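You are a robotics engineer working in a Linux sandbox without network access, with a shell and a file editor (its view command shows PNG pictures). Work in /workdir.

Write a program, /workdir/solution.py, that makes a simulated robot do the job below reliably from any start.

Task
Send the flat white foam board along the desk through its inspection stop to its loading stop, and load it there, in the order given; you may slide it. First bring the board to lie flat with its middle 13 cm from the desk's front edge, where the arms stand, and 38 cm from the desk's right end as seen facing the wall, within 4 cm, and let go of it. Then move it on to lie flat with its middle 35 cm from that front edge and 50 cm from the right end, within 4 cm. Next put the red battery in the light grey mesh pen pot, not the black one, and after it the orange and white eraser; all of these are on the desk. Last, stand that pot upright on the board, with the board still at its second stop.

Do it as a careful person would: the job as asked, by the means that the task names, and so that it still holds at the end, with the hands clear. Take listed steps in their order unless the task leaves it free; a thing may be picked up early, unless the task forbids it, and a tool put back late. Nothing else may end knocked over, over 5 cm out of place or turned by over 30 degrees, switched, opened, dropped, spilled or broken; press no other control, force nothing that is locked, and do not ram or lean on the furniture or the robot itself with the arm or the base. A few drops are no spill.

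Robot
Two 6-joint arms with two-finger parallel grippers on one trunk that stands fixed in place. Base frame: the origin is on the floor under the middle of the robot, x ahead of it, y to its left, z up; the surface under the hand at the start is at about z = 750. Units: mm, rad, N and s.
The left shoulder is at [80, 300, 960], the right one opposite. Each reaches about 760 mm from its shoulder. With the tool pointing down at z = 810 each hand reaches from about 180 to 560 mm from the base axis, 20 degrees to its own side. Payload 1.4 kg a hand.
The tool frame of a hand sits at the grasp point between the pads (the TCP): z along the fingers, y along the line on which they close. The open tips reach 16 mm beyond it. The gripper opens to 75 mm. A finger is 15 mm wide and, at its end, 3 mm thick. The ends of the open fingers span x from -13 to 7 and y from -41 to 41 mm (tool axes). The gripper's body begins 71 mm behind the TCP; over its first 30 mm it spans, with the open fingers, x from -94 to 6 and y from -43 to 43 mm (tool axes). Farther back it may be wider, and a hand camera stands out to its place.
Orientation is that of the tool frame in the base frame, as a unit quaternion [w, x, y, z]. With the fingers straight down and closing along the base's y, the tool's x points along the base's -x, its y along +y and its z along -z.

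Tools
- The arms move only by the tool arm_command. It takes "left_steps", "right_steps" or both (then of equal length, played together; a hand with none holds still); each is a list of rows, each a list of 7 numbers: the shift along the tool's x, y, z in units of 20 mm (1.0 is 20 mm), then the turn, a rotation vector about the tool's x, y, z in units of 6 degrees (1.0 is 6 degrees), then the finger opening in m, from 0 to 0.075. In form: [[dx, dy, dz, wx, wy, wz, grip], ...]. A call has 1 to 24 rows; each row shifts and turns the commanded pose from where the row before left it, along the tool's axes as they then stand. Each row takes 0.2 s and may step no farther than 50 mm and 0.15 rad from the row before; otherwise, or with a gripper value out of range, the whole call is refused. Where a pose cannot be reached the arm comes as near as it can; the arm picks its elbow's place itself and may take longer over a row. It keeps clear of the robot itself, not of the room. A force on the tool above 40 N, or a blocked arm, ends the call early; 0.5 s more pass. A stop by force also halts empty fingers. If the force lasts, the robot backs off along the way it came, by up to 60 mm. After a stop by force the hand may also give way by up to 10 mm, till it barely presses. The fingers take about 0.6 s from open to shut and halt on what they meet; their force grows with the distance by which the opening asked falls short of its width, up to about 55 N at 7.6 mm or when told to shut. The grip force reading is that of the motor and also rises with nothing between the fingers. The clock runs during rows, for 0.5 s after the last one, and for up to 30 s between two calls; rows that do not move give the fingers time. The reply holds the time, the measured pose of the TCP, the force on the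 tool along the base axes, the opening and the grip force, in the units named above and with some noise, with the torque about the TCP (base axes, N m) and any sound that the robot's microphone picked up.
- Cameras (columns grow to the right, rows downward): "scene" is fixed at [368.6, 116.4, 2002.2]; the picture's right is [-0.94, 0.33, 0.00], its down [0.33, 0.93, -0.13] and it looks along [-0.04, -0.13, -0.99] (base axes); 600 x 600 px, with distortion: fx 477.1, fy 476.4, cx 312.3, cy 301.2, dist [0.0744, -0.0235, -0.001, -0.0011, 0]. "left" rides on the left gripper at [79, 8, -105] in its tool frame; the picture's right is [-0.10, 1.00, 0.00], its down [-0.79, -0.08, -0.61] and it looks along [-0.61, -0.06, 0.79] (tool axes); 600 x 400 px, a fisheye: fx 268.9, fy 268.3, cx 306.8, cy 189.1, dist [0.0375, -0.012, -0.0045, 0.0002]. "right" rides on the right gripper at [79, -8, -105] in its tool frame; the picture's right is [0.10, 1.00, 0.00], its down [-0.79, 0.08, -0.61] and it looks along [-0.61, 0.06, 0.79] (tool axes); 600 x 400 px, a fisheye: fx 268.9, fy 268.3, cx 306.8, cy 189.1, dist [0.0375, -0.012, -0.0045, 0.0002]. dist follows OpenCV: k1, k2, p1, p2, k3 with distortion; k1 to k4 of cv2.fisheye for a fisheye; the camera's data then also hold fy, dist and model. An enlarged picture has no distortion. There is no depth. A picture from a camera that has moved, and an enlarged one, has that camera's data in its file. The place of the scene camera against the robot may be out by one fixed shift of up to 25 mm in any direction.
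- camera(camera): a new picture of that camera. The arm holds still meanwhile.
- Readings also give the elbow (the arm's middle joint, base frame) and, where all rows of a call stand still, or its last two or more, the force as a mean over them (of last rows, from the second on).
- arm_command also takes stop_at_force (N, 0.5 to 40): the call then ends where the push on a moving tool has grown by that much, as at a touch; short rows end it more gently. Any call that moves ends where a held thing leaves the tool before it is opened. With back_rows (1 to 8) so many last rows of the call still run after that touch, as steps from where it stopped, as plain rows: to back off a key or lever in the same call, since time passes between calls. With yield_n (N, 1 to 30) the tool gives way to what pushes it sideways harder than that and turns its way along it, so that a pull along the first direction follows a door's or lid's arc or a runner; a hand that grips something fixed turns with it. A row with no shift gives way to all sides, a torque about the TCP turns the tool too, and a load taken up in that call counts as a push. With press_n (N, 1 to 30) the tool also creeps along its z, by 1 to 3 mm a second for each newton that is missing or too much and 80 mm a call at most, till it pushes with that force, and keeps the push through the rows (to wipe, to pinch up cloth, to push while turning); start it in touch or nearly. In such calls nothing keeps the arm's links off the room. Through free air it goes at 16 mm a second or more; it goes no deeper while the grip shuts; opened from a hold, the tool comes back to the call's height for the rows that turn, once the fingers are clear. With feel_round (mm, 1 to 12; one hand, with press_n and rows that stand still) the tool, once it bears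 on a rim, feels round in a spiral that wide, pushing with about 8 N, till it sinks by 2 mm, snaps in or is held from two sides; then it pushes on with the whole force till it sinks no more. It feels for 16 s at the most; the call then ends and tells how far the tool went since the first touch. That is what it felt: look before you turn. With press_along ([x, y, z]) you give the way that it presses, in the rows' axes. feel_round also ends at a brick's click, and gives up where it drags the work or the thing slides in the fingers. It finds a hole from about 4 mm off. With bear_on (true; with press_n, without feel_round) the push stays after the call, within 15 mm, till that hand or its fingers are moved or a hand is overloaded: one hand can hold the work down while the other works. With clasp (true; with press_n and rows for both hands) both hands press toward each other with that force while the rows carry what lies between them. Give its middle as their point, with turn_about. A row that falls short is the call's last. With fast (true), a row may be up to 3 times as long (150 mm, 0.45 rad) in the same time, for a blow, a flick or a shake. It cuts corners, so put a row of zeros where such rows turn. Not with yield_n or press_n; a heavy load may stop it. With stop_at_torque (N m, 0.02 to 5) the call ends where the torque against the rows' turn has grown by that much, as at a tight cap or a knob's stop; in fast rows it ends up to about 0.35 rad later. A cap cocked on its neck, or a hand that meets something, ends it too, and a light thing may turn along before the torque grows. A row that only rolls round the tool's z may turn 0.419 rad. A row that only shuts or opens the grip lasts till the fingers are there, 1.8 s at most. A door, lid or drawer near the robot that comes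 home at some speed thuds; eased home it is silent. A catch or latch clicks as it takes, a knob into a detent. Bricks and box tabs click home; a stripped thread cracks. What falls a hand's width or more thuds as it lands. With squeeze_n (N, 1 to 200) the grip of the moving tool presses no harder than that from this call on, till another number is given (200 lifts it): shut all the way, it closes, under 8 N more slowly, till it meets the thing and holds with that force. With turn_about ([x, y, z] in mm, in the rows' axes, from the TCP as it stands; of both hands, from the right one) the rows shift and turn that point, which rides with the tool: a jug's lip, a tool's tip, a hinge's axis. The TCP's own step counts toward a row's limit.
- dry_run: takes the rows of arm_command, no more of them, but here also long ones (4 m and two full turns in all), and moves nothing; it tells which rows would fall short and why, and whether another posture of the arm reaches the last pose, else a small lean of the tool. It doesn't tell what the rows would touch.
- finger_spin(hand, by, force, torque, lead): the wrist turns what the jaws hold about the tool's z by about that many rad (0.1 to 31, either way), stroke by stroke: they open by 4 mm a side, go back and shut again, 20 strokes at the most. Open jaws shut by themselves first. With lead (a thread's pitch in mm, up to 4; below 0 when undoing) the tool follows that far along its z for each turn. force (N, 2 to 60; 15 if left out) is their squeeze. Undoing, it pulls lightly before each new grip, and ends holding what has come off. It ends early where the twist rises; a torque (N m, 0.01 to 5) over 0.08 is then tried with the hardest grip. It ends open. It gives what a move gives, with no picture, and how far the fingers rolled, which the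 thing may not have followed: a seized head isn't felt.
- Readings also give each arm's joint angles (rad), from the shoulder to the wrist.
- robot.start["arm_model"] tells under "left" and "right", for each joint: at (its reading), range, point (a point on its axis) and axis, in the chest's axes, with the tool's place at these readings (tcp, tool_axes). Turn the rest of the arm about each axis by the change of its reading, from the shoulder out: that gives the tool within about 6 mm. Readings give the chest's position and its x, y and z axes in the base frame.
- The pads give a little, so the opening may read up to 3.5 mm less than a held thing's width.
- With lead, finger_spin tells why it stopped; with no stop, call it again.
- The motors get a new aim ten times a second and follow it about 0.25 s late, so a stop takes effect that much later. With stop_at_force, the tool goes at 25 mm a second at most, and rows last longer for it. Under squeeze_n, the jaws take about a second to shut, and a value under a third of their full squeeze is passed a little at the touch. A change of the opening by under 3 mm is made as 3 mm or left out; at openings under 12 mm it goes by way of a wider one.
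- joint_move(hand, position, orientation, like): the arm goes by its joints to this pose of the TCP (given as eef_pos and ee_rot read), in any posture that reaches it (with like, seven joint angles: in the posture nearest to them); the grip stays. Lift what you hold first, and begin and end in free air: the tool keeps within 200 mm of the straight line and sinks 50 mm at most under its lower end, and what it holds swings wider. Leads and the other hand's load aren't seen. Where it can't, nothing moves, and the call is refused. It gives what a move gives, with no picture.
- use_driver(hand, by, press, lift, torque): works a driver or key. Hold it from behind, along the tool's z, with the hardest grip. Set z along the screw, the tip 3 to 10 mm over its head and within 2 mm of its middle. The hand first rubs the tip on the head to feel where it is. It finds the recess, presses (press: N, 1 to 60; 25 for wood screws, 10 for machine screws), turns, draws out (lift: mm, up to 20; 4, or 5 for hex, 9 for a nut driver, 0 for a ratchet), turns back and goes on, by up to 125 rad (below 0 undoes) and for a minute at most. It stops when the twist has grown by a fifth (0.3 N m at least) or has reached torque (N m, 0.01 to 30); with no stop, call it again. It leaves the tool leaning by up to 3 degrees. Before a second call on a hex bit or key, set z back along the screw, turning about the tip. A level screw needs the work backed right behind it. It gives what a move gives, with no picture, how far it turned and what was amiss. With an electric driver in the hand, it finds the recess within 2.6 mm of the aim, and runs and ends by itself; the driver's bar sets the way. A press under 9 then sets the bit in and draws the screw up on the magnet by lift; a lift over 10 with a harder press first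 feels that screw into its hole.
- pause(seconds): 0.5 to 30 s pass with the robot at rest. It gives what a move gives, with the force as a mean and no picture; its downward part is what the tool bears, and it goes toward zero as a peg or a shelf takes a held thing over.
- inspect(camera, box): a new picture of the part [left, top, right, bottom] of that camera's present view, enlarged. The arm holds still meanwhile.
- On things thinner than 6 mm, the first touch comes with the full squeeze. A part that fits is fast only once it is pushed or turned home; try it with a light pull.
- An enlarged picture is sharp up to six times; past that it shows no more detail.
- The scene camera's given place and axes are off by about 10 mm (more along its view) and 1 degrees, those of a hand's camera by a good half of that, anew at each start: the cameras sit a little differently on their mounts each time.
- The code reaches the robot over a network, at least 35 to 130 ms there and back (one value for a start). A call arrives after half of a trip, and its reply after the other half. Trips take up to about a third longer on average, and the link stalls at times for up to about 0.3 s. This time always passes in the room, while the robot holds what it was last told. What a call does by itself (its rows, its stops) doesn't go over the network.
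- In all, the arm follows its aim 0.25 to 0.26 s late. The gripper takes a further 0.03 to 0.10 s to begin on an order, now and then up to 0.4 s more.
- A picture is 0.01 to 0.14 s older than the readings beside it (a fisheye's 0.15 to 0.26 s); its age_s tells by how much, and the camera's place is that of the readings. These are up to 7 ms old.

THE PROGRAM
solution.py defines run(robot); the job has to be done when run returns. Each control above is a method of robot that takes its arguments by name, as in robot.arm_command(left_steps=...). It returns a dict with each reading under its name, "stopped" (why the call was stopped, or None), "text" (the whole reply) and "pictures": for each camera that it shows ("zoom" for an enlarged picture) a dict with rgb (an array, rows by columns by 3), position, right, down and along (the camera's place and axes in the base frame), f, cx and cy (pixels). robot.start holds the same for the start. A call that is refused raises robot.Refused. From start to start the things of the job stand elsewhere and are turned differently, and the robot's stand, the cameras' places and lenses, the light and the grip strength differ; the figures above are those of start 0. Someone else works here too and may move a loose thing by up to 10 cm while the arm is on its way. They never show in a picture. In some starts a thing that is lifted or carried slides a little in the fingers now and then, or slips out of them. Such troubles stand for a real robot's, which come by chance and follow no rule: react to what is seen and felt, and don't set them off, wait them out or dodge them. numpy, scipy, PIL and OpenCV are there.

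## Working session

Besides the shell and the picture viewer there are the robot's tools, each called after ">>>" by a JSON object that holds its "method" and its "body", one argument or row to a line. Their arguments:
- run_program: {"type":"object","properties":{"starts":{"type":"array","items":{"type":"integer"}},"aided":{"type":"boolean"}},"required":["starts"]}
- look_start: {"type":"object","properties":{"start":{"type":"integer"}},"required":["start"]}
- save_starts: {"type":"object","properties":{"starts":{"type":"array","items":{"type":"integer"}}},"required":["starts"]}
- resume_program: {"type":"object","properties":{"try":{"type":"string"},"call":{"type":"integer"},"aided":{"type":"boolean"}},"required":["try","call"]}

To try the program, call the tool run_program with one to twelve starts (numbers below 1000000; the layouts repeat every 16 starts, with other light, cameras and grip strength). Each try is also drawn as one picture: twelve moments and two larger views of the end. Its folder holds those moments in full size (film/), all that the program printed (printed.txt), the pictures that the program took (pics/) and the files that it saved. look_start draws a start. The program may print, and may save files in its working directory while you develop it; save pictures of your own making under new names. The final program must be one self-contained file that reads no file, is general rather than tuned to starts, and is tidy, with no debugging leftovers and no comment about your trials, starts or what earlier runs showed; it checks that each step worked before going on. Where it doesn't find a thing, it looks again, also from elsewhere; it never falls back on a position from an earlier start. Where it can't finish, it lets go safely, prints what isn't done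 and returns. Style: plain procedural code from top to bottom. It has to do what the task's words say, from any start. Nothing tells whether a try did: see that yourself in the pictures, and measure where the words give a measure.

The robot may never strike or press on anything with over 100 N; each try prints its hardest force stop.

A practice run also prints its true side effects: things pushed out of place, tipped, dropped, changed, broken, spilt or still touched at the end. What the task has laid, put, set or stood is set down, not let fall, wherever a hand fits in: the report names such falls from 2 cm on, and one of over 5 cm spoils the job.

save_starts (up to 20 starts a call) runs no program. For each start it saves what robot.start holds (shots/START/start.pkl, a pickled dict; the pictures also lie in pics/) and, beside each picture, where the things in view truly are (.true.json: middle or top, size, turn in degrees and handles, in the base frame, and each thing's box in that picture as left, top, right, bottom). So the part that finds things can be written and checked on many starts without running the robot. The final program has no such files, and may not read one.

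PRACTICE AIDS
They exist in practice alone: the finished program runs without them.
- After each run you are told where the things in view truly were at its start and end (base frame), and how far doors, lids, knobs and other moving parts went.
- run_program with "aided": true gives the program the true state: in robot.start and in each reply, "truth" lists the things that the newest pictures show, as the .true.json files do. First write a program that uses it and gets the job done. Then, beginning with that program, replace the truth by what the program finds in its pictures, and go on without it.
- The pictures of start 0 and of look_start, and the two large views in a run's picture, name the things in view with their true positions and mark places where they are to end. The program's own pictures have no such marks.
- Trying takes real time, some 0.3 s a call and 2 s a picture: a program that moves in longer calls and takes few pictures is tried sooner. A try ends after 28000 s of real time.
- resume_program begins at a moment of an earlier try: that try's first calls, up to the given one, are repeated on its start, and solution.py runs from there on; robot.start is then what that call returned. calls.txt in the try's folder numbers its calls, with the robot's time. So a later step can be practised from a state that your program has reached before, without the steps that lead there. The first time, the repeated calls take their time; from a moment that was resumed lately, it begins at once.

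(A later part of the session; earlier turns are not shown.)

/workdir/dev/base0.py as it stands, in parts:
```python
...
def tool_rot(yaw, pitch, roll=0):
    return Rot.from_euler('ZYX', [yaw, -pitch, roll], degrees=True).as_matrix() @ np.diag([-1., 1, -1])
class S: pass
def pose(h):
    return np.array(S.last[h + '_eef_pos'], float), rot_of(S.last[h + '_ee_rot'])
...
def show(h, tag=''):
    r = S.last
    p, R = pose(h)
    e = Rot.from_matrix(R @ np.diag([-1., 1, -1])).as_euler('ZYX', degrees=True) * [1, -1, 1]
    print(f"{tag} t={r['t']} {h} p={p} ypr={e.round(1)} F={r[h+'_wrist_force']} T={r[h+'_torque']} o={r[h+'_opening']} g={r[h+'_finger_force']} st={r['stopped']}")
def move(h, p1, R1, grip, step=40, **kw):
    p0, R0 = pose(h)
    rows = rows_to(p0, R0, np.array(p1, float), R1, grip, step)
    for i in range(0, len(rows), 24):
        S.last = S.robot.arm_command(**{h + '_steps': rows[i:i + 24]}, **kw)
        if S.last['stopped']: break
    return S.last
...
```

View /tmp/a.png

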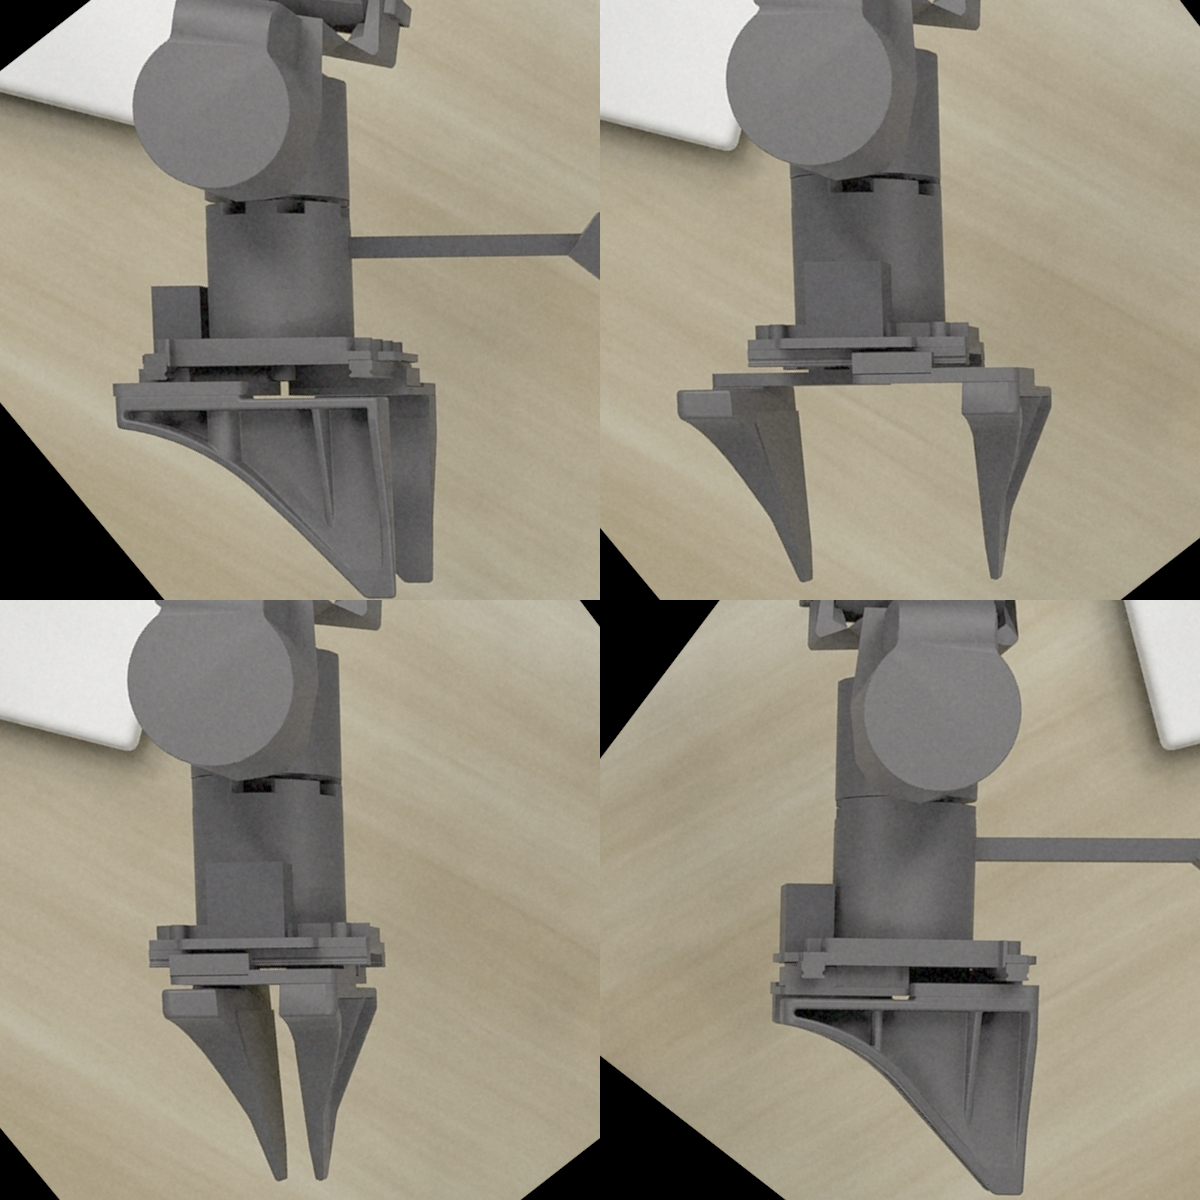

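```bash
cd /workdir/dev && cat > cam.py <<'EOF'
import numpy as np, cv2, json, pickle
from scipy.spatial.transform import Rotation as Rot
from scipy.optimize import least_squares
def proj(pic, P, pos=None, A=None):
    pos = pic['position'] if pos is None else pos
    A = np.array([pic['right'], pic['down'], pic['along']]) if A is None else A
    c = (np.atleast_2d(P) - pos) @ A.T
    if pic.get('model') == 'fisheye':
        r = np.hypot(c[:, 0], c[:, 1]) + 1e-9; th = np.arctan2(r, c[:, 2]); k = pic['dist']
        d = th * (1 + k[0] * th**2 + k[1] * th**4 + k[2] * th**6 + k[3] * th**8)
        x, y = c[:, 0] / r * d, c[:, 1] / r * d
    else:
        x, y = c[:, 0] / c[:, 2], c[:, 1] / c[:, 2]
        if 'dist' in pic:
            k1, k2, p1, p2, k3 = pic['dist']; r2 = x * x + y * y; g = 1 + k1 * r2 + k2 * r2**2 + k3 * r2**3
            x, y = x * g + 2 * p1 * x * y + p2 * (r2 + 2 * x * x), y * g + p1 * (r2 + 2 * y * y) + 2 * p2 * x * y
    return np.c_[pic['cx'] + pic['f'] * x, pic['cy'] + pic.get('fy', pic['f']) * y]
def corners(t):
    s = np.array(t['size']) / 2
    c = np.array([[a, b, d] for a in (-1, 1) for b in (-1, 1) for d in (-1, 1)]) * s
    return c @ Rot.from_euler('z', t['yaw'], degrees=True).as_matrix().T + t['centre']
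EOF
cat > a1.py <<'EOF'
from cam import *
np.set_printoptions(precision=1, suppress=True, linewidth=200)
for s in (0,4):
    d = pickle.load(open(f'../shots/{s}/start.pkl', 'rb'))
    for c in ('scene','left','right'):
        pic = d['pictures'][c]
        for t in json.load(open(f'../shots/{s}/pics/000_{c}.true.json'))['things']:
            if 'box' in t and 'size' in t and 'centre' in t:
                uv = proj(pic, corners(t)); print(s,c, t['name'], t['box'], np.r_[uv.min(0), uv.max(0)])
EOF
python3 a1.py
```

```text
0 scene foam lid [237, 156, 303, 228] [207.8 152.9 290.9 226.1]
0 scene aa battery [316, 417, 323, 434] [305.5 409.6 312.5 431. ]
0 scene eraser [355, 404, 380, 426] [343.7 396.1 368.7 418.5]
0 scene pen pot [292, 321, 327, 357] [279.8 314.6 316.5 352.2]
0 scene water bowl [159, 410, 277, 534] [137.4 385.1 284.5 541.9]
0 scene upholstery brush [123, 172, 161, 230] [112.5 168.5 154.1 230.2]
0 left foam lid [-4, 180, 22, 245] [-52.7 117.8  17.2 220.9]
0 left aa battery [229, 134, 282, 153] [226.3 117.7 280.6 143.1]
0 left eraser [194, -27, 268, 53] [207.9 -43.1 267.9  33.9]
0 left pen pot [11, 104, 116, 225] [ -1.4  85.6 109.3 208.9]
0 left water bowl [183, 257, 371, 354] [144.  200.5 405.5 367. ]
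0 left upholstery brush [20, 270, 65, 312] [ 13.3 251.7  54.1 280.8]
0 right foam lid [89, -106, 394, 193] [104.  -81.8 380.1 201.1]
0 right aa battery [602, 173, 613, 189] [598.  170.4 612.3 189.6]
0 right pen pot [537, 93, 618, 207] [531.8  91.8 629.2 212.6]
0 right water bowl [499, 235, 615, 352] [470.3 221.5 625.3 352.1]
0 right upholstery brush [224, 255, 236, 280] [138.1 245.  237.9 297.6]
4 scene foam lid [334, 372, 457, 485] [327.6 354.7 451.8 480.1]
4 scene aa battery [185, 214, 197, 234] [179.1 211.9 192.6 233.5]
4 scene eraser [253, 156, 269, 182] [246.6 154.5 263.7 180.6]
4 scene pen pot [250, 191, 287, 238] [244.8 190.2 281.1 236.1]
4 scene water bowl [257, 61, 367, 166] [230.4  42.  380.5 200.5]
4 scene upholstery brush [463, 318, 520, 378] [452.6 311.8 513.6 375.6]
4 left foam lid [-4, 188, 20, 239] [-45.2 139.7  26.8 237.7]
4 left aa battery [235, 8, 299, 36] [232.4   9.5 297.1  31.4]
4 left eraser [284, 208, 337, 232] [286.4 207.2 340.  231.9]
4 left pen pot [128, 156, 226, 267] [130.4 145.9 241.3 283.7]
4 left water bowl [242, 267, 363, 318] [198.9 224.2 438.7 376.5]
4 left upholstery brush [22, 261, 69, 301] [ 28.4 266.8  72.9 296.7]
4 right foam lid [80, 23, 302, 236] [ 84.5   6.2 297.5 222.7]
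4 right eraser [579, 200, 596, 217] [573.8 221.9 590.6 238.4]
4 right pen pot [553, 160, 617, 245] [550.7 176.1 617.9 265.8]
4 right water bowl [516, 230, 616, 338] [476.5 237.6 619.  355.6]
```

```bash
cd /workdir/dev && cat > e2.py <<'EOF'
def run(robot):
    S.robot = robot; S.last = robot.start
    T = {t['name']: np.array(t['centre']) for t in robot.start['truth'] if 'centre' in t} if isinstance(robot.start['truth'], list) else None
    if T is None: print(robot.start['truth'])
    c = (T['pen pot'] + T['eraser'] + T['aa battery']) / 3
    move('right', [250, -500, 950], tool_rot(-45, 0), 75)
    move('left', [400, 300, 960], tool_rot(0, 0), 75)
    out = []
    for yaw, pitch, d, z in [(0, 0, 0, 930), (0, -15, 0, 930), (40, -10, 0, 930), (-40, -10, 0, 930), (-80, -10, 0, 930), (80, -10, 0, 930), (0, 15, -60, 930), (0, 0, -30, 880), (0, -10, 0, 1000), (0, 0, 0, 930)]:
        p = np.r_[c[:2] + d * np.array([np.cos(np.radians(yaw)), np.sin(np.radians(yaw))]), z]
        move('left', p, tool_rot(yaw, pitch), 75); show('left')
        r = robot.camera(camera='left')
        out.append(dict(pic=r['pictures']['left'], truth=r['truth'], p=pose('left')[0], R=pose('left')[1], q=S.last['left_joint angles']))
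    pickle.dump(out, open('views.pkl', 'wb'))
EOF
cat base0.py e2.py > ../solution.py
```

```text
(no output)
```

>>> {"method": "run_program", "body": {
  "starts": [0,12,5],
  "aided": true
}}

```text
start 0: the program ran to its end; ended at 25 s after 22 calls; force stops 0; side effects: none; picture: runs/005_start0/film.png
truly, at the start (base frame, mm): foam lid middle [368.0, -383.0, 764.0], turned -20.0 degrees; desk front strip top [365.0, -25.0, 750.0], turned -90.0 degrees; wide desk top top [670.0, -70.0, 750.0], turned -90.0 degrees; aa battery middle [422.0, 242.0, 757.0], turned 75.0 degrees; pen pot top [374.0, 30.0, 754.0], turned -116.0 degrees; eraser middle [298.0, 252.0, 756.0], turned -163.0 degrees; pen pot middle [374.0, 30.0, 799.0], turned -116.0 degrees; water bowl middle [660.0, 240.0, 812.0], turned -90.0 degrees; sponge middle [600.0, -480.0, 766.0]; upholstery brush middle [667.0, -455.0, 770.0], turned -90.0 degrees; white dry wipe middle [640.0, 564.0, 752.0], its own corners [[535.0, 639.0, 751.0], [537.0, 639.0, 752.0], [736.0, 649.0, 751.0], [732.0, 650.0, 751.0]], 52% lying open
truly, at the end (base frame, mm): foam lid middle [368.0, -383.0, 764.0], turned -20.0 degrees; desk front strip top [365.0, -25.0, 750.0], turned -90.0 degrees; wide desk top top [670.0, -70.0, 750.0], turned -90.0 degrees; aa battery middle [422.0, 242.0, 757.0], turned 75.0 degrees; pen pot top [374.0, 30.0, 754.0], turned -116.0 degrees; eraser middle [298.0, 252.0, 756.0], turned -163.0 degrees; pen pot middle [374.0, 30.0, 799.0], turned -116.0 degrees; water bowl middle [660.0, 240.0, 812.0], turned -90.0 degrees; sponge middle [600.0, -480.0, 766.0]
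 t=4.4 left p=[367.7 176.1 934.6] ypr=[0.3 0.6 0.1] F=[5.7, -1.6, 1.4] T=[-0.06, 0.08, -0.04] o=74.9 g=0.0 st=None
 t=5.7 left p=[366.5 173.  930.6] ypr=[  0.1 -13.1   0. ] F=[-4.2, 1.3, -1.3] T=[-0.01, -0.13, -0.01] o=74.9 g=0.2 st=None
 t=7.6 left p=[359.7 177.2 927.4] ypr=[ 39.7 -11.3   1.9] F=[5.1, -1.7, 1.3] T=[0.06, 0.03, -0.05] o=74.9 g=0.0 st=None
 t=10.7 left p=[364.9 173.3 932. ] ypr=[-38.9  -9.6  -0.4] F=[8.9, -2.9, 1.0] T=[-0.06, 0.08, 0.09] o=74.9 g=0.1 st=None
 t=12.6 left p=[365.7 175.5 927.2] ypr=[-80.2 -10.2  -0.2] F=[4.9, -2.6, 0.9] T=[-0.06, 0.07, 0.07] o=74.9 g=0.0 st=None
 t=18.0 left p=[363.6 174.4 931.2] ypr=[79.2 -9.9 -0.1] F=[4.8, -1.2, -0.2] T=[0.07, 0.02, 0.0] o=74.9 g=0.0 st=None
 t=21.1 left p=[305.5 174.6 931.8] ypr=[ 1.1 14.7 -0.5] F=[3.0, -1.7, 0.7] T=[-0.07, 0.02, 0.0] o=74.9 g=0.1 st=None
 t=22.5 left p=[332.9 173.2 881.8] ypr=[-0.6  1.6  0.1] F=[-7.2, 4.1, -1.5] T=[-0.01, 0.0, -0.04] o=74.9 g=0.1 st=None
 t=24.0 left p=[370.2 170.9 973.6] ypr=[-0.  -5.2 -0.8] F=[-5.9, 1.1, -3.6] T=[-0.14, -0.42, 0.02] o=74.9 g=0.1 st=None
 t=25.1 left p=[354.8 179.4 929.6] ypr=[-0.1 -3.6  0.7] F=[6.7, -1.7, 0.7] T=[-0.02, 0.03, 0.01] o=74.9 g=0.0 st=None

start 12: the program ran to its end; ended at 26 s after 22 calls; force stops 0; side effects: none; picture: runs/005_start12/film.png
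truly, at the start (base frame, mm): foam lid middle [345.0, -359.0, 764.0], turned -17.0 degrees; desk front strip top [365.0, 75.0, 750.0], turned -90.0 degrees; wide desk top top [670.0, 30.0, 750.0], turned -90.0 degrees; aa battery middle [270.0, 341.0, 757.0], turned 162.0 degrees; pen pot top [455.0, 176.0, 754.0], turned -67.0 degrees; eraser middle [355.0, 296.0, 756.0], turned -46.0 degrees; pen pot middle [455.0, 176.0, 799.0], turned -67.0 degrees; sponge middle [600.0, -380.0, 766.0]; water bowl middle [660.0, 340.0, 812.0], turned -90.0 degrees; upholstery brush middle [667.0, -355.0, 770.0], turned -90.0 degrees
truly, at the end (base frame, mm): foam lid middle [345.0, -359.0, 764.0], turned -17.0 degrees; desk front strip top [365.0, 75.0, 750.0], turned -90.0 degrees; wide desk top top [670.0, 30.0, 750.0], turned -90.0 degrees; aa battery middle [270.0, 341.0, 757.0], turned 162.0 degrees; pen pot top [455.0, 176.0, 754.0], turned -67.0 degrees; eraser middle [355.0, 296.0, 756.0], turned -46.0 degrees; pen pot middle [455.0, 176.0, 799.0], turned -67.0 degrees; water bowl middle [660.0, 340.0, 812.0], turned -90.0 degrees; sponge middle [600.0, -380.0, 766.0]
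 t=4.0 left p=[362.6 271.1 934.5] ypr=[-0.2  0.6 -0.2] F=[5.7, 0.2, 1.1] T=[-0.02, 0.08, -0.08] o=74.9 g=0.1 st=None
 t=5.4 left p=[358.7 271.1 932.3] ypr=[  0.3 -14.1   0.6] F=[-4.5, 0.3, -1.4] T=[0.06, -0.07, 0.03] o=74.9 g=0.1 st=None
 t=7.4 left p=[360.6 271.8 927.1] ypr=[ 39.5 -10.8   0.4] F=[3.7, 0.0, 1.3] T=[0.07, 0.02, -0.02] o=74.9 g=0.2 st=None
 t=10.5 left p=[359.9 270.  929.4] ypr=[-38.8  -9.6  -0.3] F=[1.5, 0.3, 0.3] T=[-0.06, 0.05, 0.04] o=74.9 g=0.0 st=None
 t=12.5 left p=[359.6 271.4 930.2] ypr=[-80.1 -10.1   0.1] F=[4.1, -1.2, 0.9] T=[-0.02, 0.04, 0.03] o=74.9 g=0.1 st=None
 t=18.2 left p=[360.1 271.3 930.4] ypr=[79.1 -9.2  0. ] F=[3.9, 0.0, 0.9] T=[0.06, 0.1, -0.05] o=74.9 g=0.0 st=None
 t=21.4 left p=[299.9 269.9 931.7] ypr=[ 1.2 15.1 -0.8] F=[3.9, 0.4, 2.4] T=[0.02, 0.07, 0.03] o=74.9 g=0.0 st=None
 t=22.8 left p=[328.7 271.5 880.3] ypr=[-0.1  0.9  0.8] F=[-3.8, -0.4, 0.8] T=[0.0, 0.01, 0.09] o=74.9 g=0.1 st=None
 t=24.3 left p=[356.7 271.7 983.2] ypr=[-0.3 -8.6  0.2] F=[-7.3, 0.8, -3.7] T=[0.07, -0.05, 0.02] o=74.9 g=0.0 st=None
 t=25.4 left p=[361.1 271.  928. ] ypr=[-0.3 -0.3 -0.3] F=[6.8, -0.8, 1.6] T=[0.0, 0.05, 0.0] o=74.9 g=0.0 st=None

start 5: the program ran to its end; ended at 25 s after 22 calls; force stops 0; side effects: none; picture: runs/005_start5/film.png
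truly, at the start (base frame, mm): foam lid middle [361.0, -302.0, 764.0], turned -177.0 degrees; desk front strip top [415.0, 25.0, 750.0], turned -90.0 degrees; wide desk top top [720.0, -20.0, 750.0], turned -90.0 degrees; aa battery middle [388.0, 353.0, 757.0], turned 60.0 degrees; pen pot top [491.0, 188.0, 754.0], turned -33.0 degrees; eraser middle [368.0, 152.0, 756.0], turned 178.0 degrees; pen pot middle [491.0, 188.0, 799.0], turned -33.0 degrees; sponge middle [650.0, -430.0, 766.0]; water bowl middle [710.0, 290.0, 812.0], turned -90.0 degrees; upholstery brush middle [717.0, -405.0, 770.0], turned -90.0 degrees; white dry wipe middle [690.0, 614.0, 752.0], its own corners [[585.0, 689.0, 751.0], [587.0, 689.0, 752.0], [786.0, 699.0, 751.0], [782.0, 700.0, 751.0]], 52% lying open
truly, at the end (base frame, mm): foam lid middle [361.0, -302.0, 764.0], turned -177.0 degrees; desk front strip top [415.0, 25.0, 750.0], turned -90.0 degrees; wide desk top top [720.0, -20.0, 750.0], turned -90.0 degrees; aa battery middle [388.0, 353.0, 757.0], turned 60.0 degrees; pen pot top [491.0, 188.0, 754.0], turned -33.0 degrees; eraser middle [368.0, 152.0, 756.0], turned 178.0 degrees; pen pot middle [491.0, 188.0, 799.0], turned -33.0 degrees; water bowl middle [710.0, 290.0, 812.0], turned -90.0 degrees; sponge middle [650.0, -430.0, 766.0]
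 t=4.0 left p=[416.8 231.9 938.4] ypr=[ 0.2  0.9 -0.1] F=[2.5, -0.1, 0.9] T=[0.12, 0.08, -0.11] o=75.0 g=0.1 st=None
 t=5.3 left p=[416.2 229.  931.7] ypr=[  0.2 -10.4   0.1] F=[0.9, -1.4, -0.2] T=[0.05, -0.02, 0.01] o=75.0 g=0.0 st=None
 t=7.1 left p=[415.7 232.1 924.1] ypr=[ 39.4 -11.1   0.7] F=[10.0, -1.3, 1.8] T=[0.06, 0.06, -0.04] o=75.0 g=0.1 st=None
 t=10.2 left p=[416.  230.3 929.2] ypr=[-38.6  -9.8  -0.4] F=[7.0, -1.2, 1.1] T=[-0.05, 0.04, 0.04] o=75.0 g=0.1 st=None
 t=12.3 left p=[416.2 231.  930.8] ypr=[-80.2  -9.9  -0.1] F=[6.5, -0.9, 1.7] T=[-0.04, 0.03, 0.05] o=75.0 g=0.0 st=None
 t=17.8 left p=[415.8 231.5 930.9] ypr=[79.  -9.2 -0.3] F=[5.3, -0.3, 1.1] T=[0.04, 0.03, -0.09] o=75.0 g=0.0 st=None
 t=21.0 left p=[356.4 229.6 932. ] ypr=[ 1.2 15.1 -0.8] F=[4.0, 0.2, -0.2] T=[-0.09, -0.02, 0.04] o=75.0 g=0.1 st=None
 t=22.3 left p=[384.6 232.2 881.5] ypr=[-0.3  0.7  0.5] F=[-7.3, 0.6, -0.8] T=[0.03, -0.07, 0.08] o=75.0 g=0.1 st=None
 t=23.6 left p=[405.6 230.1 962.9] ypr=[-0.2 -6.8  0.3] F=[-8.4, 0.4, -3.1] T=[0.05, -0.05, 0.02] o=75.0 g=0.0 st=None
 t=24.6 left p=[416.1 229.8 924.2] ypr=[-0.1 -0.9 -0.3] F=[9.4, -2.1, 0.5] T=[-0.06, 0.04, 0.03] o=75.0 g=0.0 st=None
```

```bash
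cd /workdir/dev && cat > truepose.py <<'EOF'
from cam import *
def model(t):
    n = t['name']; c = np.array(t['centre']); R = Rot.from_euler('z', t['yaw'], degrees=True).as_matrix()
    a = np.linspace(0, 2 * np.pi, 120)
    if n == 'pen pot':
        return np.r_[np.c_[40 * np.cos(a), 40 * np.sin(a), a * 0 + 48], np.c_[38 * np.cos(a), 38 * np.sin(a), a * 0 - 48]] + c
    if n == 'aa battery':
        return np.r_[np.c_[a * 0 - 24.5, 7.2 * np.cos(a), 7.2 * np.sin(a)], np.c_[a * 0 + 24.5, 7.2 * np.cos(a), 7.2 * np.sin(a)]] @ R.T + c
    if n == 'eraser': return corners(t)
def fit(v):
    pic = v['pic']; A0 = np.array([pic['right'], pic['down'], pic['along']])
    obs = [(model(t), np.array(t['box'])) for t in v['truth'] if 'box' in t and 'centre' in t and t['name'] in ('pen pot', 'aa battery', 'eraser')]
    def res(x):
        D = Rot.from_rotvec(np.radians(x[:3])).as_matrix()
        pos = v['p'] + D @ (pic['position'] - v['p']) + x[3:]
        out = []
        for m, b in obs:
            uv = proj(pic, m, pos, A0 @ D.T); out += list(np.r_[uv.min(0), uv.max(0)] - b)
        return np.r_[out, x[:3] * .02, x[3:] * .02]
    s = least_squares(res, np.zeros(6), loss='soft_l1')
    return s.x, len(obs), s.fun[:-6]
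if __name__ == '__main__':
    np.set_printoptions(precision=1, suppress=True, linewidth=200)
    for s in (0, 12, 5):
        for v in pickle.load(open(f'../runs/005_start{s}/views.pkl', 'rb')):
            x, n, r = fit(v); print(s, n, 'base', x[:3], x[3:], 'tool', x[:3] @ v['R'], x[3:] @ v['R'], 'res %.1f' % np.abs(r).mean(), np.round(v['q'],1))
EOF
python3 truepose.py; python3 -c "
import pickle,cv2,numpy as np
V=pickle.load(open('../runs/005_start12/views.pkl','rb'))
ims=[V[i]['pic']['rgb'][...,::-1] for i in (0,1,3,5,6,7)]
cv2.imwrite('/tmp/h.png',np.vstack([np.hstack(ims[i:i+2]) for i in (0,2,4)]))"
```

```text
0 0 base [0. 0. 0.] [0. 0. 0.] tool [0. 0. 0.] [0. 0. 0.] res nan [0.3 0.4 0.  1.5 1.2 1.6 0.3]
0 0 base [0. 0. 0.] [0. 0. 0.] tool [0. 0. 0.] [0. 0. 0.] res nan [0.3 0.6 0.  1.3 1.5 1.5 0.3]
0 0 base [0. 0. 0.] [0. 0. 0.] tool [0. 0. 0.] [0. 0. 0.] res nan [0.2 0.4 0.  1.5 1.3 1.4 0.9]
0 0 base [0. 0. 0.] [0. 0. 0.] tool [0. 0. 0.] [0. 0. 0.] res nan [ 0.4  0.6  0.   1.3  1.4  1.6 -0.2]
0 0 base [0. 0. 0.] [0. 0. 0.] tool [0. 0. 0.] [0. 0. 0.] res nan [ 0.6  0.4  0.   1.5  1.3  1.7 -0.8]
0 0 base [0. 0. 0.] [0. 0. 0.] tool [0. 0. 0.] [0. 0. 0.] res nan [0.2 0.2 0.  1.8 1.1 1.4 1.6]
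0 0 base [0. 0. 0.] [0. 0. 0.] tool [0. 0. 0.] [0. 0. 0.] res nan [ 0.5 -0.   0.   2.   0.9  1.7  0.5]
0 0 base [0. 0. 0.] [0. 0. 0.] tool [0. 0. 0.] [0. 0. 0.] res nan [0.4 0.3 0.  1.9 0.9 1.6 0.4]
0 0 base [0. 0. 0.] [0. 0. 0.] tool [0. 0. 0.] [0. 0. 0.] res nan [0.3 0.5 0.  1.3 1.5 1.5 0.3]
0 0 base [0. 0. 0.] [0. 0. 0.] tool [0. 0. 0.] [0. 0. 0.] res nan [0.3 0.4 0.  1.5 1.3 1.6 0.3]
12 0 base [0. 0. 0.] [0. 0. 0.] tool [0. 0. 0.] [0. 0. 0.] res nan [0.1 0.3 0.  1.7 1.2 1.6 0.1]
12 0 base [0. 0. 0.] [0. 0. 0.] tool [0. 0. 0.] [0. 0. 0.] res nan [0.1 0.5 0.  1.4 1.4 1.6 0.1]
12 0 base [0. 0. 0.] [0. 0. 0.] tool [0. 0. 0.] [0. 0. 0.] res nan [-0.1  0.4  0.   1.6  1.3  1.5  0.6]
12 0 base [0. 0. 0.] [0. 0. 0.] tool [0. 0. 0.] [0. 0. 0.] res nan [ 0.2  0.4  0.   1.6  1.3  1.6 -0.5]
12 0 base [0. 0. 0.] [0. 0. 0.] tool [0. 0. 0.] [0. 0. 0.] res nan [ 0.3  0.3  0.   1.8  1.2  1.7 -1.1]
12 0 base [0. 0. 0.] [0. 0. 0.] tool [0. 0. 0.] [0. 0. 0.] res nan [-0.1  0.2  0.   1.8  1.2  1.4  1.2]
12 0 base [0. 0. 0.] [0. 0. 0.] tool [0. 0. 0.] [0. 0. 0.] res nan [ 0.1 -0.2  0.   2.2  0.9  1.6  0.1]
12 0 base [0. 0. 0.] [0. 0. 0.] tool [0. 0. 0.] [0. 0. 0.] res nan [0.1 0.2 0.  2.  0.9 1.6 0.1]
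12 0 base [0. 0. 0.] [0. 0. 0.] tool [0. 0. 0.] [0. 0. 0.] res nan [0.1 0.4 0.  1.4 1.5 1.6 0.1]
12 0 base [0. 0. 0.] [0. 0. 0.] tool [0. 0. 0.] [0. 0. 0.] res nan [0.1 0.3 0.  1.7 1.2 1.6 0.1]
5 0 base [0. 0. 0.] [0. 0. 0.] tool [0. 0. 0.] [0. 0. 0.] res nan [0.2 0.5 0.  1.3 1.3 1.6 0.2]
5 0 base [0. 0. 0.] [0. 0. 0.] tool [0. 0. 0.] [0. 0. 0.] res nan [0.2 0.7 0.  1.1 1.5 1.5 0.2]
5 0 base [0. 0. 0.] [0. 0. 0.] tool [0. 0. 0.] [0. 0. 0.] res nan [0.1 0.6 0.  1.3 1.4 1.4 0.7]
5 0 base [0. 0. 0.] [0. 0. 0.] tool [0. 0. 0.] [0. 0. 0.] res nan [ 0.3  0.7  0.   1.1  1.5  1.6 -0.4]
5 0 base [0. 0. 0.] [0. 0. 0.] tool [0. 0. 0.] [0. 0. 0.] res nan [ 0.4  0.5  0.   1.4  1.3  1.7 -1. ]
5 0 base [0. 0. 0.] [0. 0. 0.] tool [0. 0. 0.] [0. 0. 0.] res nan [0.  0.4 0.  1.6 1.2 1.4 1.4]
5 0 base [0. 0. 0.] [0. 0. 0.] tool [0. 0. 0.] [0. 0. 0.] res nan [0.2 0.1 0.  1.9 0.9 1.6 0.2]
5 0 base [0. 0. 0.] [0. 0. 0.] tool [0. 0. 0.] [0. 0. 0.] res nan [0.2 0.4 0.  1.7 1.  1.6 0.2]
5 0 base [0. 0. 0.] [0. 0. 0.] tool [0. 0. 0.] [0. 0. 0.] res nan [0.2 0.6 0.  1.1 1.5 1.6 0.2]
5 0 base [0. 0. 0.] [0. 0. 0.] tool [0. 0. 0.] [0. 0. 0.] res nan [0.2 0.6 0.  1.3 1.3 1.6 0.2]/workdir/dev/truepose.py:26: RuntimeWarning: Mean of empty slice.
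  x, n, r = fit(v); print(s, n, 'base', x[:3], x[3:], 'tool', x[:3] @ v['R'], x[3:] @ v['R'], 'res %.1f' % np.abs(r).mean(), np.round(v['q'],1))
numpy/_core/_methods.py:144: RuntimeWarning: invalid value encountered in scalar divide
  ret = ret.dtype.type(ret / rcount)
```

View /tmp/h.png

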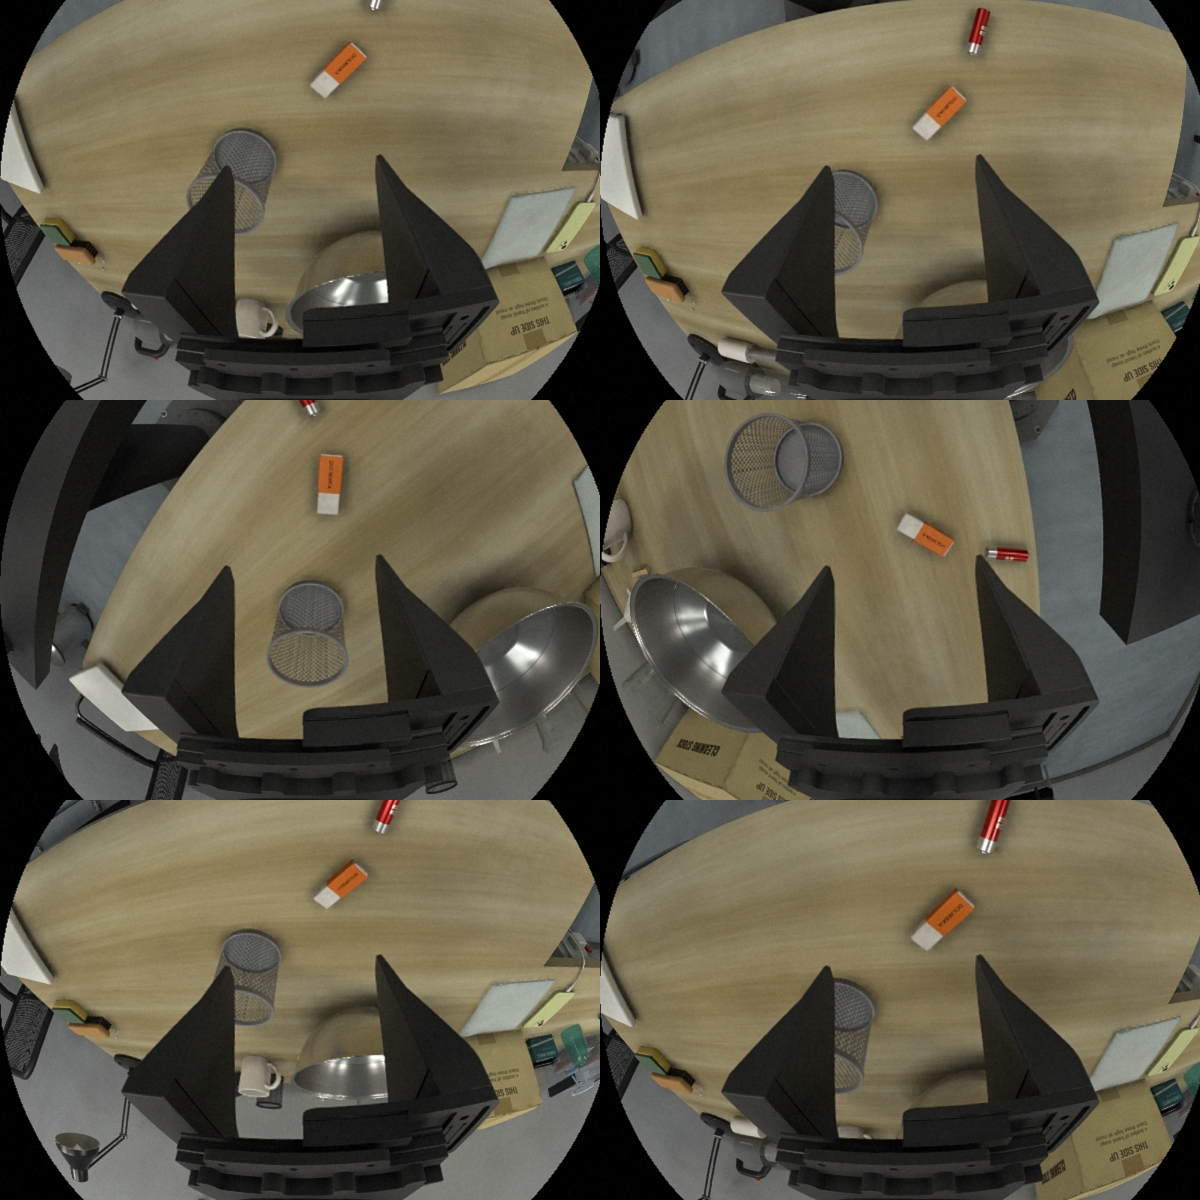

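```bash
cd /workdir/dev; python3 -c "
import pickle
V=pickle.load(open('../runs/005_start12/views.pkl','rb'))
print(V[0]['truth']); print({k:v for k,v in V[0]['pic'].items() if k!='rgb'})
"; ls ../runs/005_start12/pics | head -20; cat ../runs/005_start12/pics/004_left*.json | head -c 1500
```

```text
[{'name': 'foam lid', 'centre': [345.0, -359.0, 764.0], 'size': [215.0, 190.0, 28.0], 'yaw': -17.0, 'tilt': 0, 'foot_top_z': [750.0, 778.0]}, {'name': 'desk front strip', 'top': [365.0, 75.0, 750.0], 'size': [1160.0, 250.0], 'yaw': -90.0}, {'name': 'wide desk top', 'top': [670.0, 30.0, 750.0], 'size': [960.0, 320.0], 'yaw': -90.0}, {'name': 'aa battery', 'centre': [270.0, 341.0, 757.0], 'size': [50.0, 14.0, 15.0], 'yaw': 162.0, 'tilt': 0, 'foot_top_z': [750.0, 764.0]}, {'name': 'pen pot', 'top': [455.0, 176.0, 754.0], 'size': [55.0, 55.0], 'yaw': -67.0}, {'name': 'eraser', 'centre': [355.0, 296.0, 756.0], 'size': [62.0, 22.0, 12.0], 'yaw': -46.0, 'tilt': 0, 'foot_top_z': [750.0, 762.0]}, {'name': 'pen pot', 'centre': [455.0, 176.0, 799.0], 'size': [80.0, 80.0, 98.0], 'yaw': -67.0, 'tilt': 0, 'foot_top_z': [750.0, 848.0]}, {'name': 'water bowl', 'centre': [660.0, 340.0, 812.0], 'size': [260.0, 256.0, 125.0], 'yaw': -90.0, 'tilt': 0, 'foot_top_z': [750.0, 875.0]}, {'name': 'sponge', 'centre': [600.0, -380.0, 766.0], 'corners': [[630.0, -425.0, 753.0], [630.0, -335.0, 753.0], [570.0, -335.0, 753.0], [570.0, -425.0, 779.0]], 'top_z': 782.0}]
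{'position': array([ 283.3,  279.9, 1038.7]), 'right': array([ 0.1006,  0.9949, -0.0021]), 'down': array([ 0.7802, -0.0776,  0.6207]), 'along': array([ 0.6174, -0.0641, -0.7841]), 'f': 268.9, 'cx': 306.8, 'cy': 189.1, 'fy': 268.3, 'dist': array([ 0.0375, -0.012 , -0.0045,  0.0002]), 'model': 'fisheye', 'age_s': 0.178}
000_left.json
000_left.png
000_right.json
000_right.png
000_scene.json
000_scene.png
004_left.json
004_left.png
007_left.json
007_left.png
009_left.json
009_left.png
012_left.json
012_left.png
014_left.json
014_left.png
017_left.json
017_left.png
019_left.json
019_left.png
{"position": [283.3, 279.9, 1038.7], "right": [0.1006, 0.9949, -0.0021], "down": [0.7802, -0.0776, 0.6207], "along": [0.6174, -0.0641, -0.7841], "f": 268.9, "cx": 306.8, "cy": 189.1, "fy": 268.3, "dist": [0.0375, -0.012, -0.0045, 0.0002], "model": "fisheye", "age_s": 0.178}
```

```bash
cd /workdir/dev && cat > e3.py <<'EOF'
def tr(n):
    t = [t for t in S.last['truth'] if t['name'] == n and 'centre' in t][0]
    return np.array(t['centre']), t['yaw'], t['tilt']
def go(h, p, R, g, tag='', n=2, **kw):
    for i in range(n):
        move(h, p, R, g, **kw)
        if S.last['stopped'] or np.linalg.norm(pose(h)[0] - p) < 3: break
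    show(h, tag)
def rel(h, d, g, tag='', step=40, **kw):
    p, R = pose(h); move(h, p + d, R, g, step, **kw); show(h, tag)
def run(robot):
    S.robot = robot; S.last = robot.start
    h = 'right'
    b = tr('foam lid')[0]
    R = tool_rot(10, 25)
    go(h, [b[0], b[1], 830], R, 5, 'above')
    for i in range(12):
        rel(h, [0, 0, -5], 5, 'down')
        if S.last[h + '_wrist_force'][2] > 8: break
    rel(h, np.r_[365 - b[0], -245 - b[1], 0], 5, 'drag', 15); print(tr('foam lid'))
    rel(h, [0, 0, 60], 5, 'up'); print(tr('foam lid'))
    b = tr('foam lid')[0]
    R = tool_rot(15, 30)
    go(h, [b[0], b[1], 820], R, 5, 'above')
    rel(h, [0, 0, -50], 5, 'touch', 10, stop_at_force=5); print(S.last['text'][:300])
    p, R = pose(h)
    d = np.r_[580 - b[0], -120 - b[1], 0]
    for k in range(3):
        rel(h, d / 3, 5, 'drag', 15, press_n=5, press_along=[float(v) for v in R.T @ [0, 0, -1]]); print(tr('foam lid'))
    rel(h, [-20, 0, 60], 5, 'up'); print(tr('foam lid'))
    go(h, [300, -400, 950], tool_rot(-20, 20), 5)
    h = 'left'
    for name in ('aa battery', 'eraser'):
        c, yaw, _ = tr(name); yaw = (yaw + 90) % 180 - 90
        R = tool_rot(yaw, 10)
        go(h, [c[0], c[1], 900], R, 50); go(h, [c[0], c[1], 800], R, 50, 'above')
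        robot.camera(camera=h)
        rel(h, [0, 0, -50], 50, 'touch', 10, stop_at_force=5)
        S.last = robot.arm_command(left_steps=[[0, 0, 0, 0, 0, 0, 0]], squeeze_n=20); show(h, 'shut')
        robot.camera(camera=h)
        rel(h, [0, 0, 150], 0, 'lift'); print(tr(name))
        c = tr('pen pot')[0]
        R = tool_rot(-35, 22)
        go(h, [c[0], c[1], 900], R, 0, 'over')
        robot.camera(camera=h)
        rel(h, [0, 0, -75], 0, 'in', 10, stop_at_force=5); print(tr(name), tr('pen pot'))
        robot.camera(camera=h)
        o = S.last['left_opening'] + 8
        S.last = robot.arm_command(left_steps=[[0, 0, 0, 0, 0, 0, o / 1000]] * 2); show(h, 'open'); print(tr(name), tr('pen pot'))
        robot.camera(camera=h)
        rel(h, [0, 0, 90], o, 'lift'); print(tr(name), tr('pen pot'))
        robot.camera(camera=h)
    c = tr('pen pot')[0]; b = tr('foam lid')[0]
    R = tool_rot(-40, 30)
    go(h, np.r_[c[:2] + 39 * R[:2, 1], 885], R, 30, 'over')
    robot.camera(camera=h)
    go(h, np.r_[c[:2] + 39 * R[:2, 1], 838], R, 30, 'on')
    S.last = robot.arm_command(left_steps=[[0, 0, 0, 0, 0, 0, 0]], squeeze_n=200); show(h, 'shut'); print(tr('pen pot'))
    robot.camera(camera=h)
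    rel(h, [0, 0, 70], 0, 'lift'); print(tr('pen pot'))
    robot.camera(camera=h)
    go(h, np.r_[b[:2] + 39 * R[:2, 1] - [20, -20], 900], R, 0, 'over'); print(tr('pen pot'))
    rel(h, [0, 0, -50], 0, 'touch', 10, stop_at_force=4); print(tr('pen pot'))
    S.last = robot.arm_command(left_steps=[[0, 0, 0, 0, 0, 0, .03]] * 2); show(h, 'open'); print(tr('pen pot'))
    rel(h, [-10, 10, 60], 30, 'lift'); print(tr('pen pot'))
    go(h, [350, 250, 950], R, 30)
EOF
cat base0.py e3.py > ../solution.py
```

```text
(no output)
```

>>> {"method": "run_program", "body": {
  "starts": [0],
  "aided": true
}}

```text
start 0: the program ran to its end; ended at 94 s after 76 calls; force stops 1, the hardest at 40 N; side effects: pen pot was let fall 2 cm into its place; picture: runs/006_start0/film.png
truly, at the start (base frame, mm): foam lid middle [368.0, -383.0, 764.0], turned -20.0 degrees; desk front strip top [365.0, -25.0, 750.0], turned -90.0 degrees; wide desk top top [670.0, -70.0, 750.0], turned -90.0 degrees; aa battery middle [422.0, 242.0, 757.0], turned 75.0 degrees; pen pot top [374.0, 30.0, 754.0], turned -116.0 degrees; eraser middle [298.0, 252.0, 756.0], turned -163.0 degrees; pen pot middle [374.0, 30.0, 799.0], turned -116.0 degrees; water bowl middle [660.0, 240.0, 812.0], turned -90.0 degrees; sponge middle [600.0, -480.0, 766.0]; upholstery brush middle [667.0, -455.0, 770.0], turned -90.0 degrees; white dry wipe middle [640.0, 564.0, 752.0], its own corners [[535.0, 639.0, 751.0], [537.0, 639.0, 752.0], [736.0, 649.0, 751.0], [732.0, 650.0, 751.0]], 52% lying open
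truly, at the end (base frame, mm): foam lid middle [576.0, -127.0, 764.0], turned -21.0 degrees; desk front strip top [365.0, -25.0, 750.0], turned -90.0 degrees; wide desk top top [670.0, -70.0, 750.0], turned -90.0 degrees; aa battery middle [323.0, 225.0, 757.0], turned 54.0 degrees; pen pot top [504.0, -43.0, 782.0], turned -104.0 degrees; eraser middle [278.0, 228.0, 756.0], turned -70.0 degrees; pen pot middle [504.0, -43.0, 827.0], turned -104.0 degrees; water bowl middle [660.0, 240.0, 812.0], turned -90.0 degrees; sponge middle [600.0, -480.0, 766.0]; upholstery brush middle [667.0, -455.0, 770.0], turned -90.0 degrees
truly, parts that move: peg leg turns from 0 (shut) to 11 (open) degrees: -0 at the start, -0 to -0 on the way, -0 at the end; peg leg turns from 0 (shut) to 11 (open) degrees: -0 at the start, -0 to -0 on the way, -0 at the end; peg leg turns from 0 (shut) to 11 (open) degrees: -0 at the start, -0 to -0 on the way, -0 at the end; peg leg turns from 0 (shut) to 11 (open) degrees: -0 at the start, -0 to -0 on the way, -0 at the end; peg leg turns from 0 (shut) to 11 (open) degrees: -0 at the start, -0 to -0 on the way, -0 at the end
2, 2.8, -1.2] T=[0.01, 0.01, 0.03] o=0.0 g=42.5 st=None
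in t=71.9 left p=[381.5  27.5 829.6] ypr=[-35.2  21.8   0.2] F=[0.3, 0.2, -1.1] T=[0.04, -0.01, 0.02] o=0.0 g=42.2 st=stopped in row 8 (left hand): the force on the tool changed by as much as was asked; the commanded pose now lies on the row's line, as far along as the tool got
(array([278., 228., 756.]), -70.0, 180) (array([381.,  30., 799.]), -115.0, 0)
open t=73.2 left p=[381.   27.2 829.4] ypr=[-35.5  21.7   0. ] F=[0.6, -0.8, -0.7] T=[-0.02, 0.0, -0.03] o=7.9 g=0.0 st=None
(array([278., 228., 756.]), -70.0, 180) (array([382.,  31., 799.]), -114.0, 0)
lift t=74.4 left p=[379.7  29.2 914.1] ypr=[-35.7  20.8   0.2] F=[0.2, -0.1, -2.5] T=[-0.05, -0.07, -0.03] o=7.9 g=0.0 st=None
(array([278., 228., 756.]), -70.0, 180) (array([382.,  31., 799.]), -114.0, 0)
over t=76.3 left p=[407.   61.3 884. ] ypr=[-39.7  30.1  -0.1] F=[3.6, -3.0, 1.6] T=[0.09, 0.04, 0.08] o=29.9 g=0.0 st=None
on t=78.4 left p=[430.7  56.2 847.7] ypr=[-40.6  35.6   2.2] F=[0.7, 0.3, 5.6] T=[0.08, -0.04, -0.01] o=29.9 g=0.1 st=None
shut t=84.0 left p=[392.9  71.3 810.5] ypr=[-40.   25.9  -0.2] F=[-0.3, 1.3, 0.4] T=[-0.02, -0.06, -0.01] o=16.2 g=55.6 st=None
(array([387.,  52., 804.]), -109.0, 8)
lift t=85.0 left p=[384.3  75.6 865.6] ypr=[-40.1  22.7  -0.7] F=[-2.1, 1.3, -4.0] T=[0.04, -0.08, -0.05] o=16.2 g=55.1 st=None
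(array([378.,  56., 858.]), -109.0, 5)
over t=87.7 left p=[537.  -42.4 907.1] ypr=[-40.1  30.2   0. ] F=[-5.4, 4.0, -1.5] T=[-0.03, -0.1, -0.02] o=16.2 g=55.1 st=None
(array([497., -40., 844.]), -108.0, 4)
touch t=89.0 left p=[540.2 -42.7 910.5] ypr=[-40.1  31.4   0.5] F=[-9.0, 7.1, -2.0] T=[0.02, -0.11, -0.01] o=16.2 g=55.4 st=stopped in row 2 (left hand): the force on the tool changed by as much as was asked; the commanded pose now lies on the row's line, as far along as the tool got
(array([499., -40., 845.]), -108.0, 4)
open t=90.2 left p=[528.9 -34.6 869.4] ypr=[-39.8  25.8  -0.1] F=[-13.2, 9.5, -8.7] T=[0.06, 0.04, 0.04] o=30.2 g=0.1 st=None
(array([502., -46., 827.]), -105.0, 0)
lift t=91.1 left p=[521.1 -28.9 867.8] ypr=[-39.9  23.5  -0.2] F=[11.0, -7.6, 0.0] T=[0.0, 0.09, -0.03] o=30.2 g=0.1 st=stopped in row 2 (left hand): the force on the tool passed its limit at 40 N (the readings are from after the stop); the commanded pose is now the measured one
(array([493., -43., 825.]), -105.0, 7)
 t=94.3 left p=[351.5 249.5 950.9] ypr=[-39.9  30.7   0.2] F=[5.8, 0.8, 2.4] T=[-0.01, 0.06, 0.03] o=30.2 g=0.0 st=None
```

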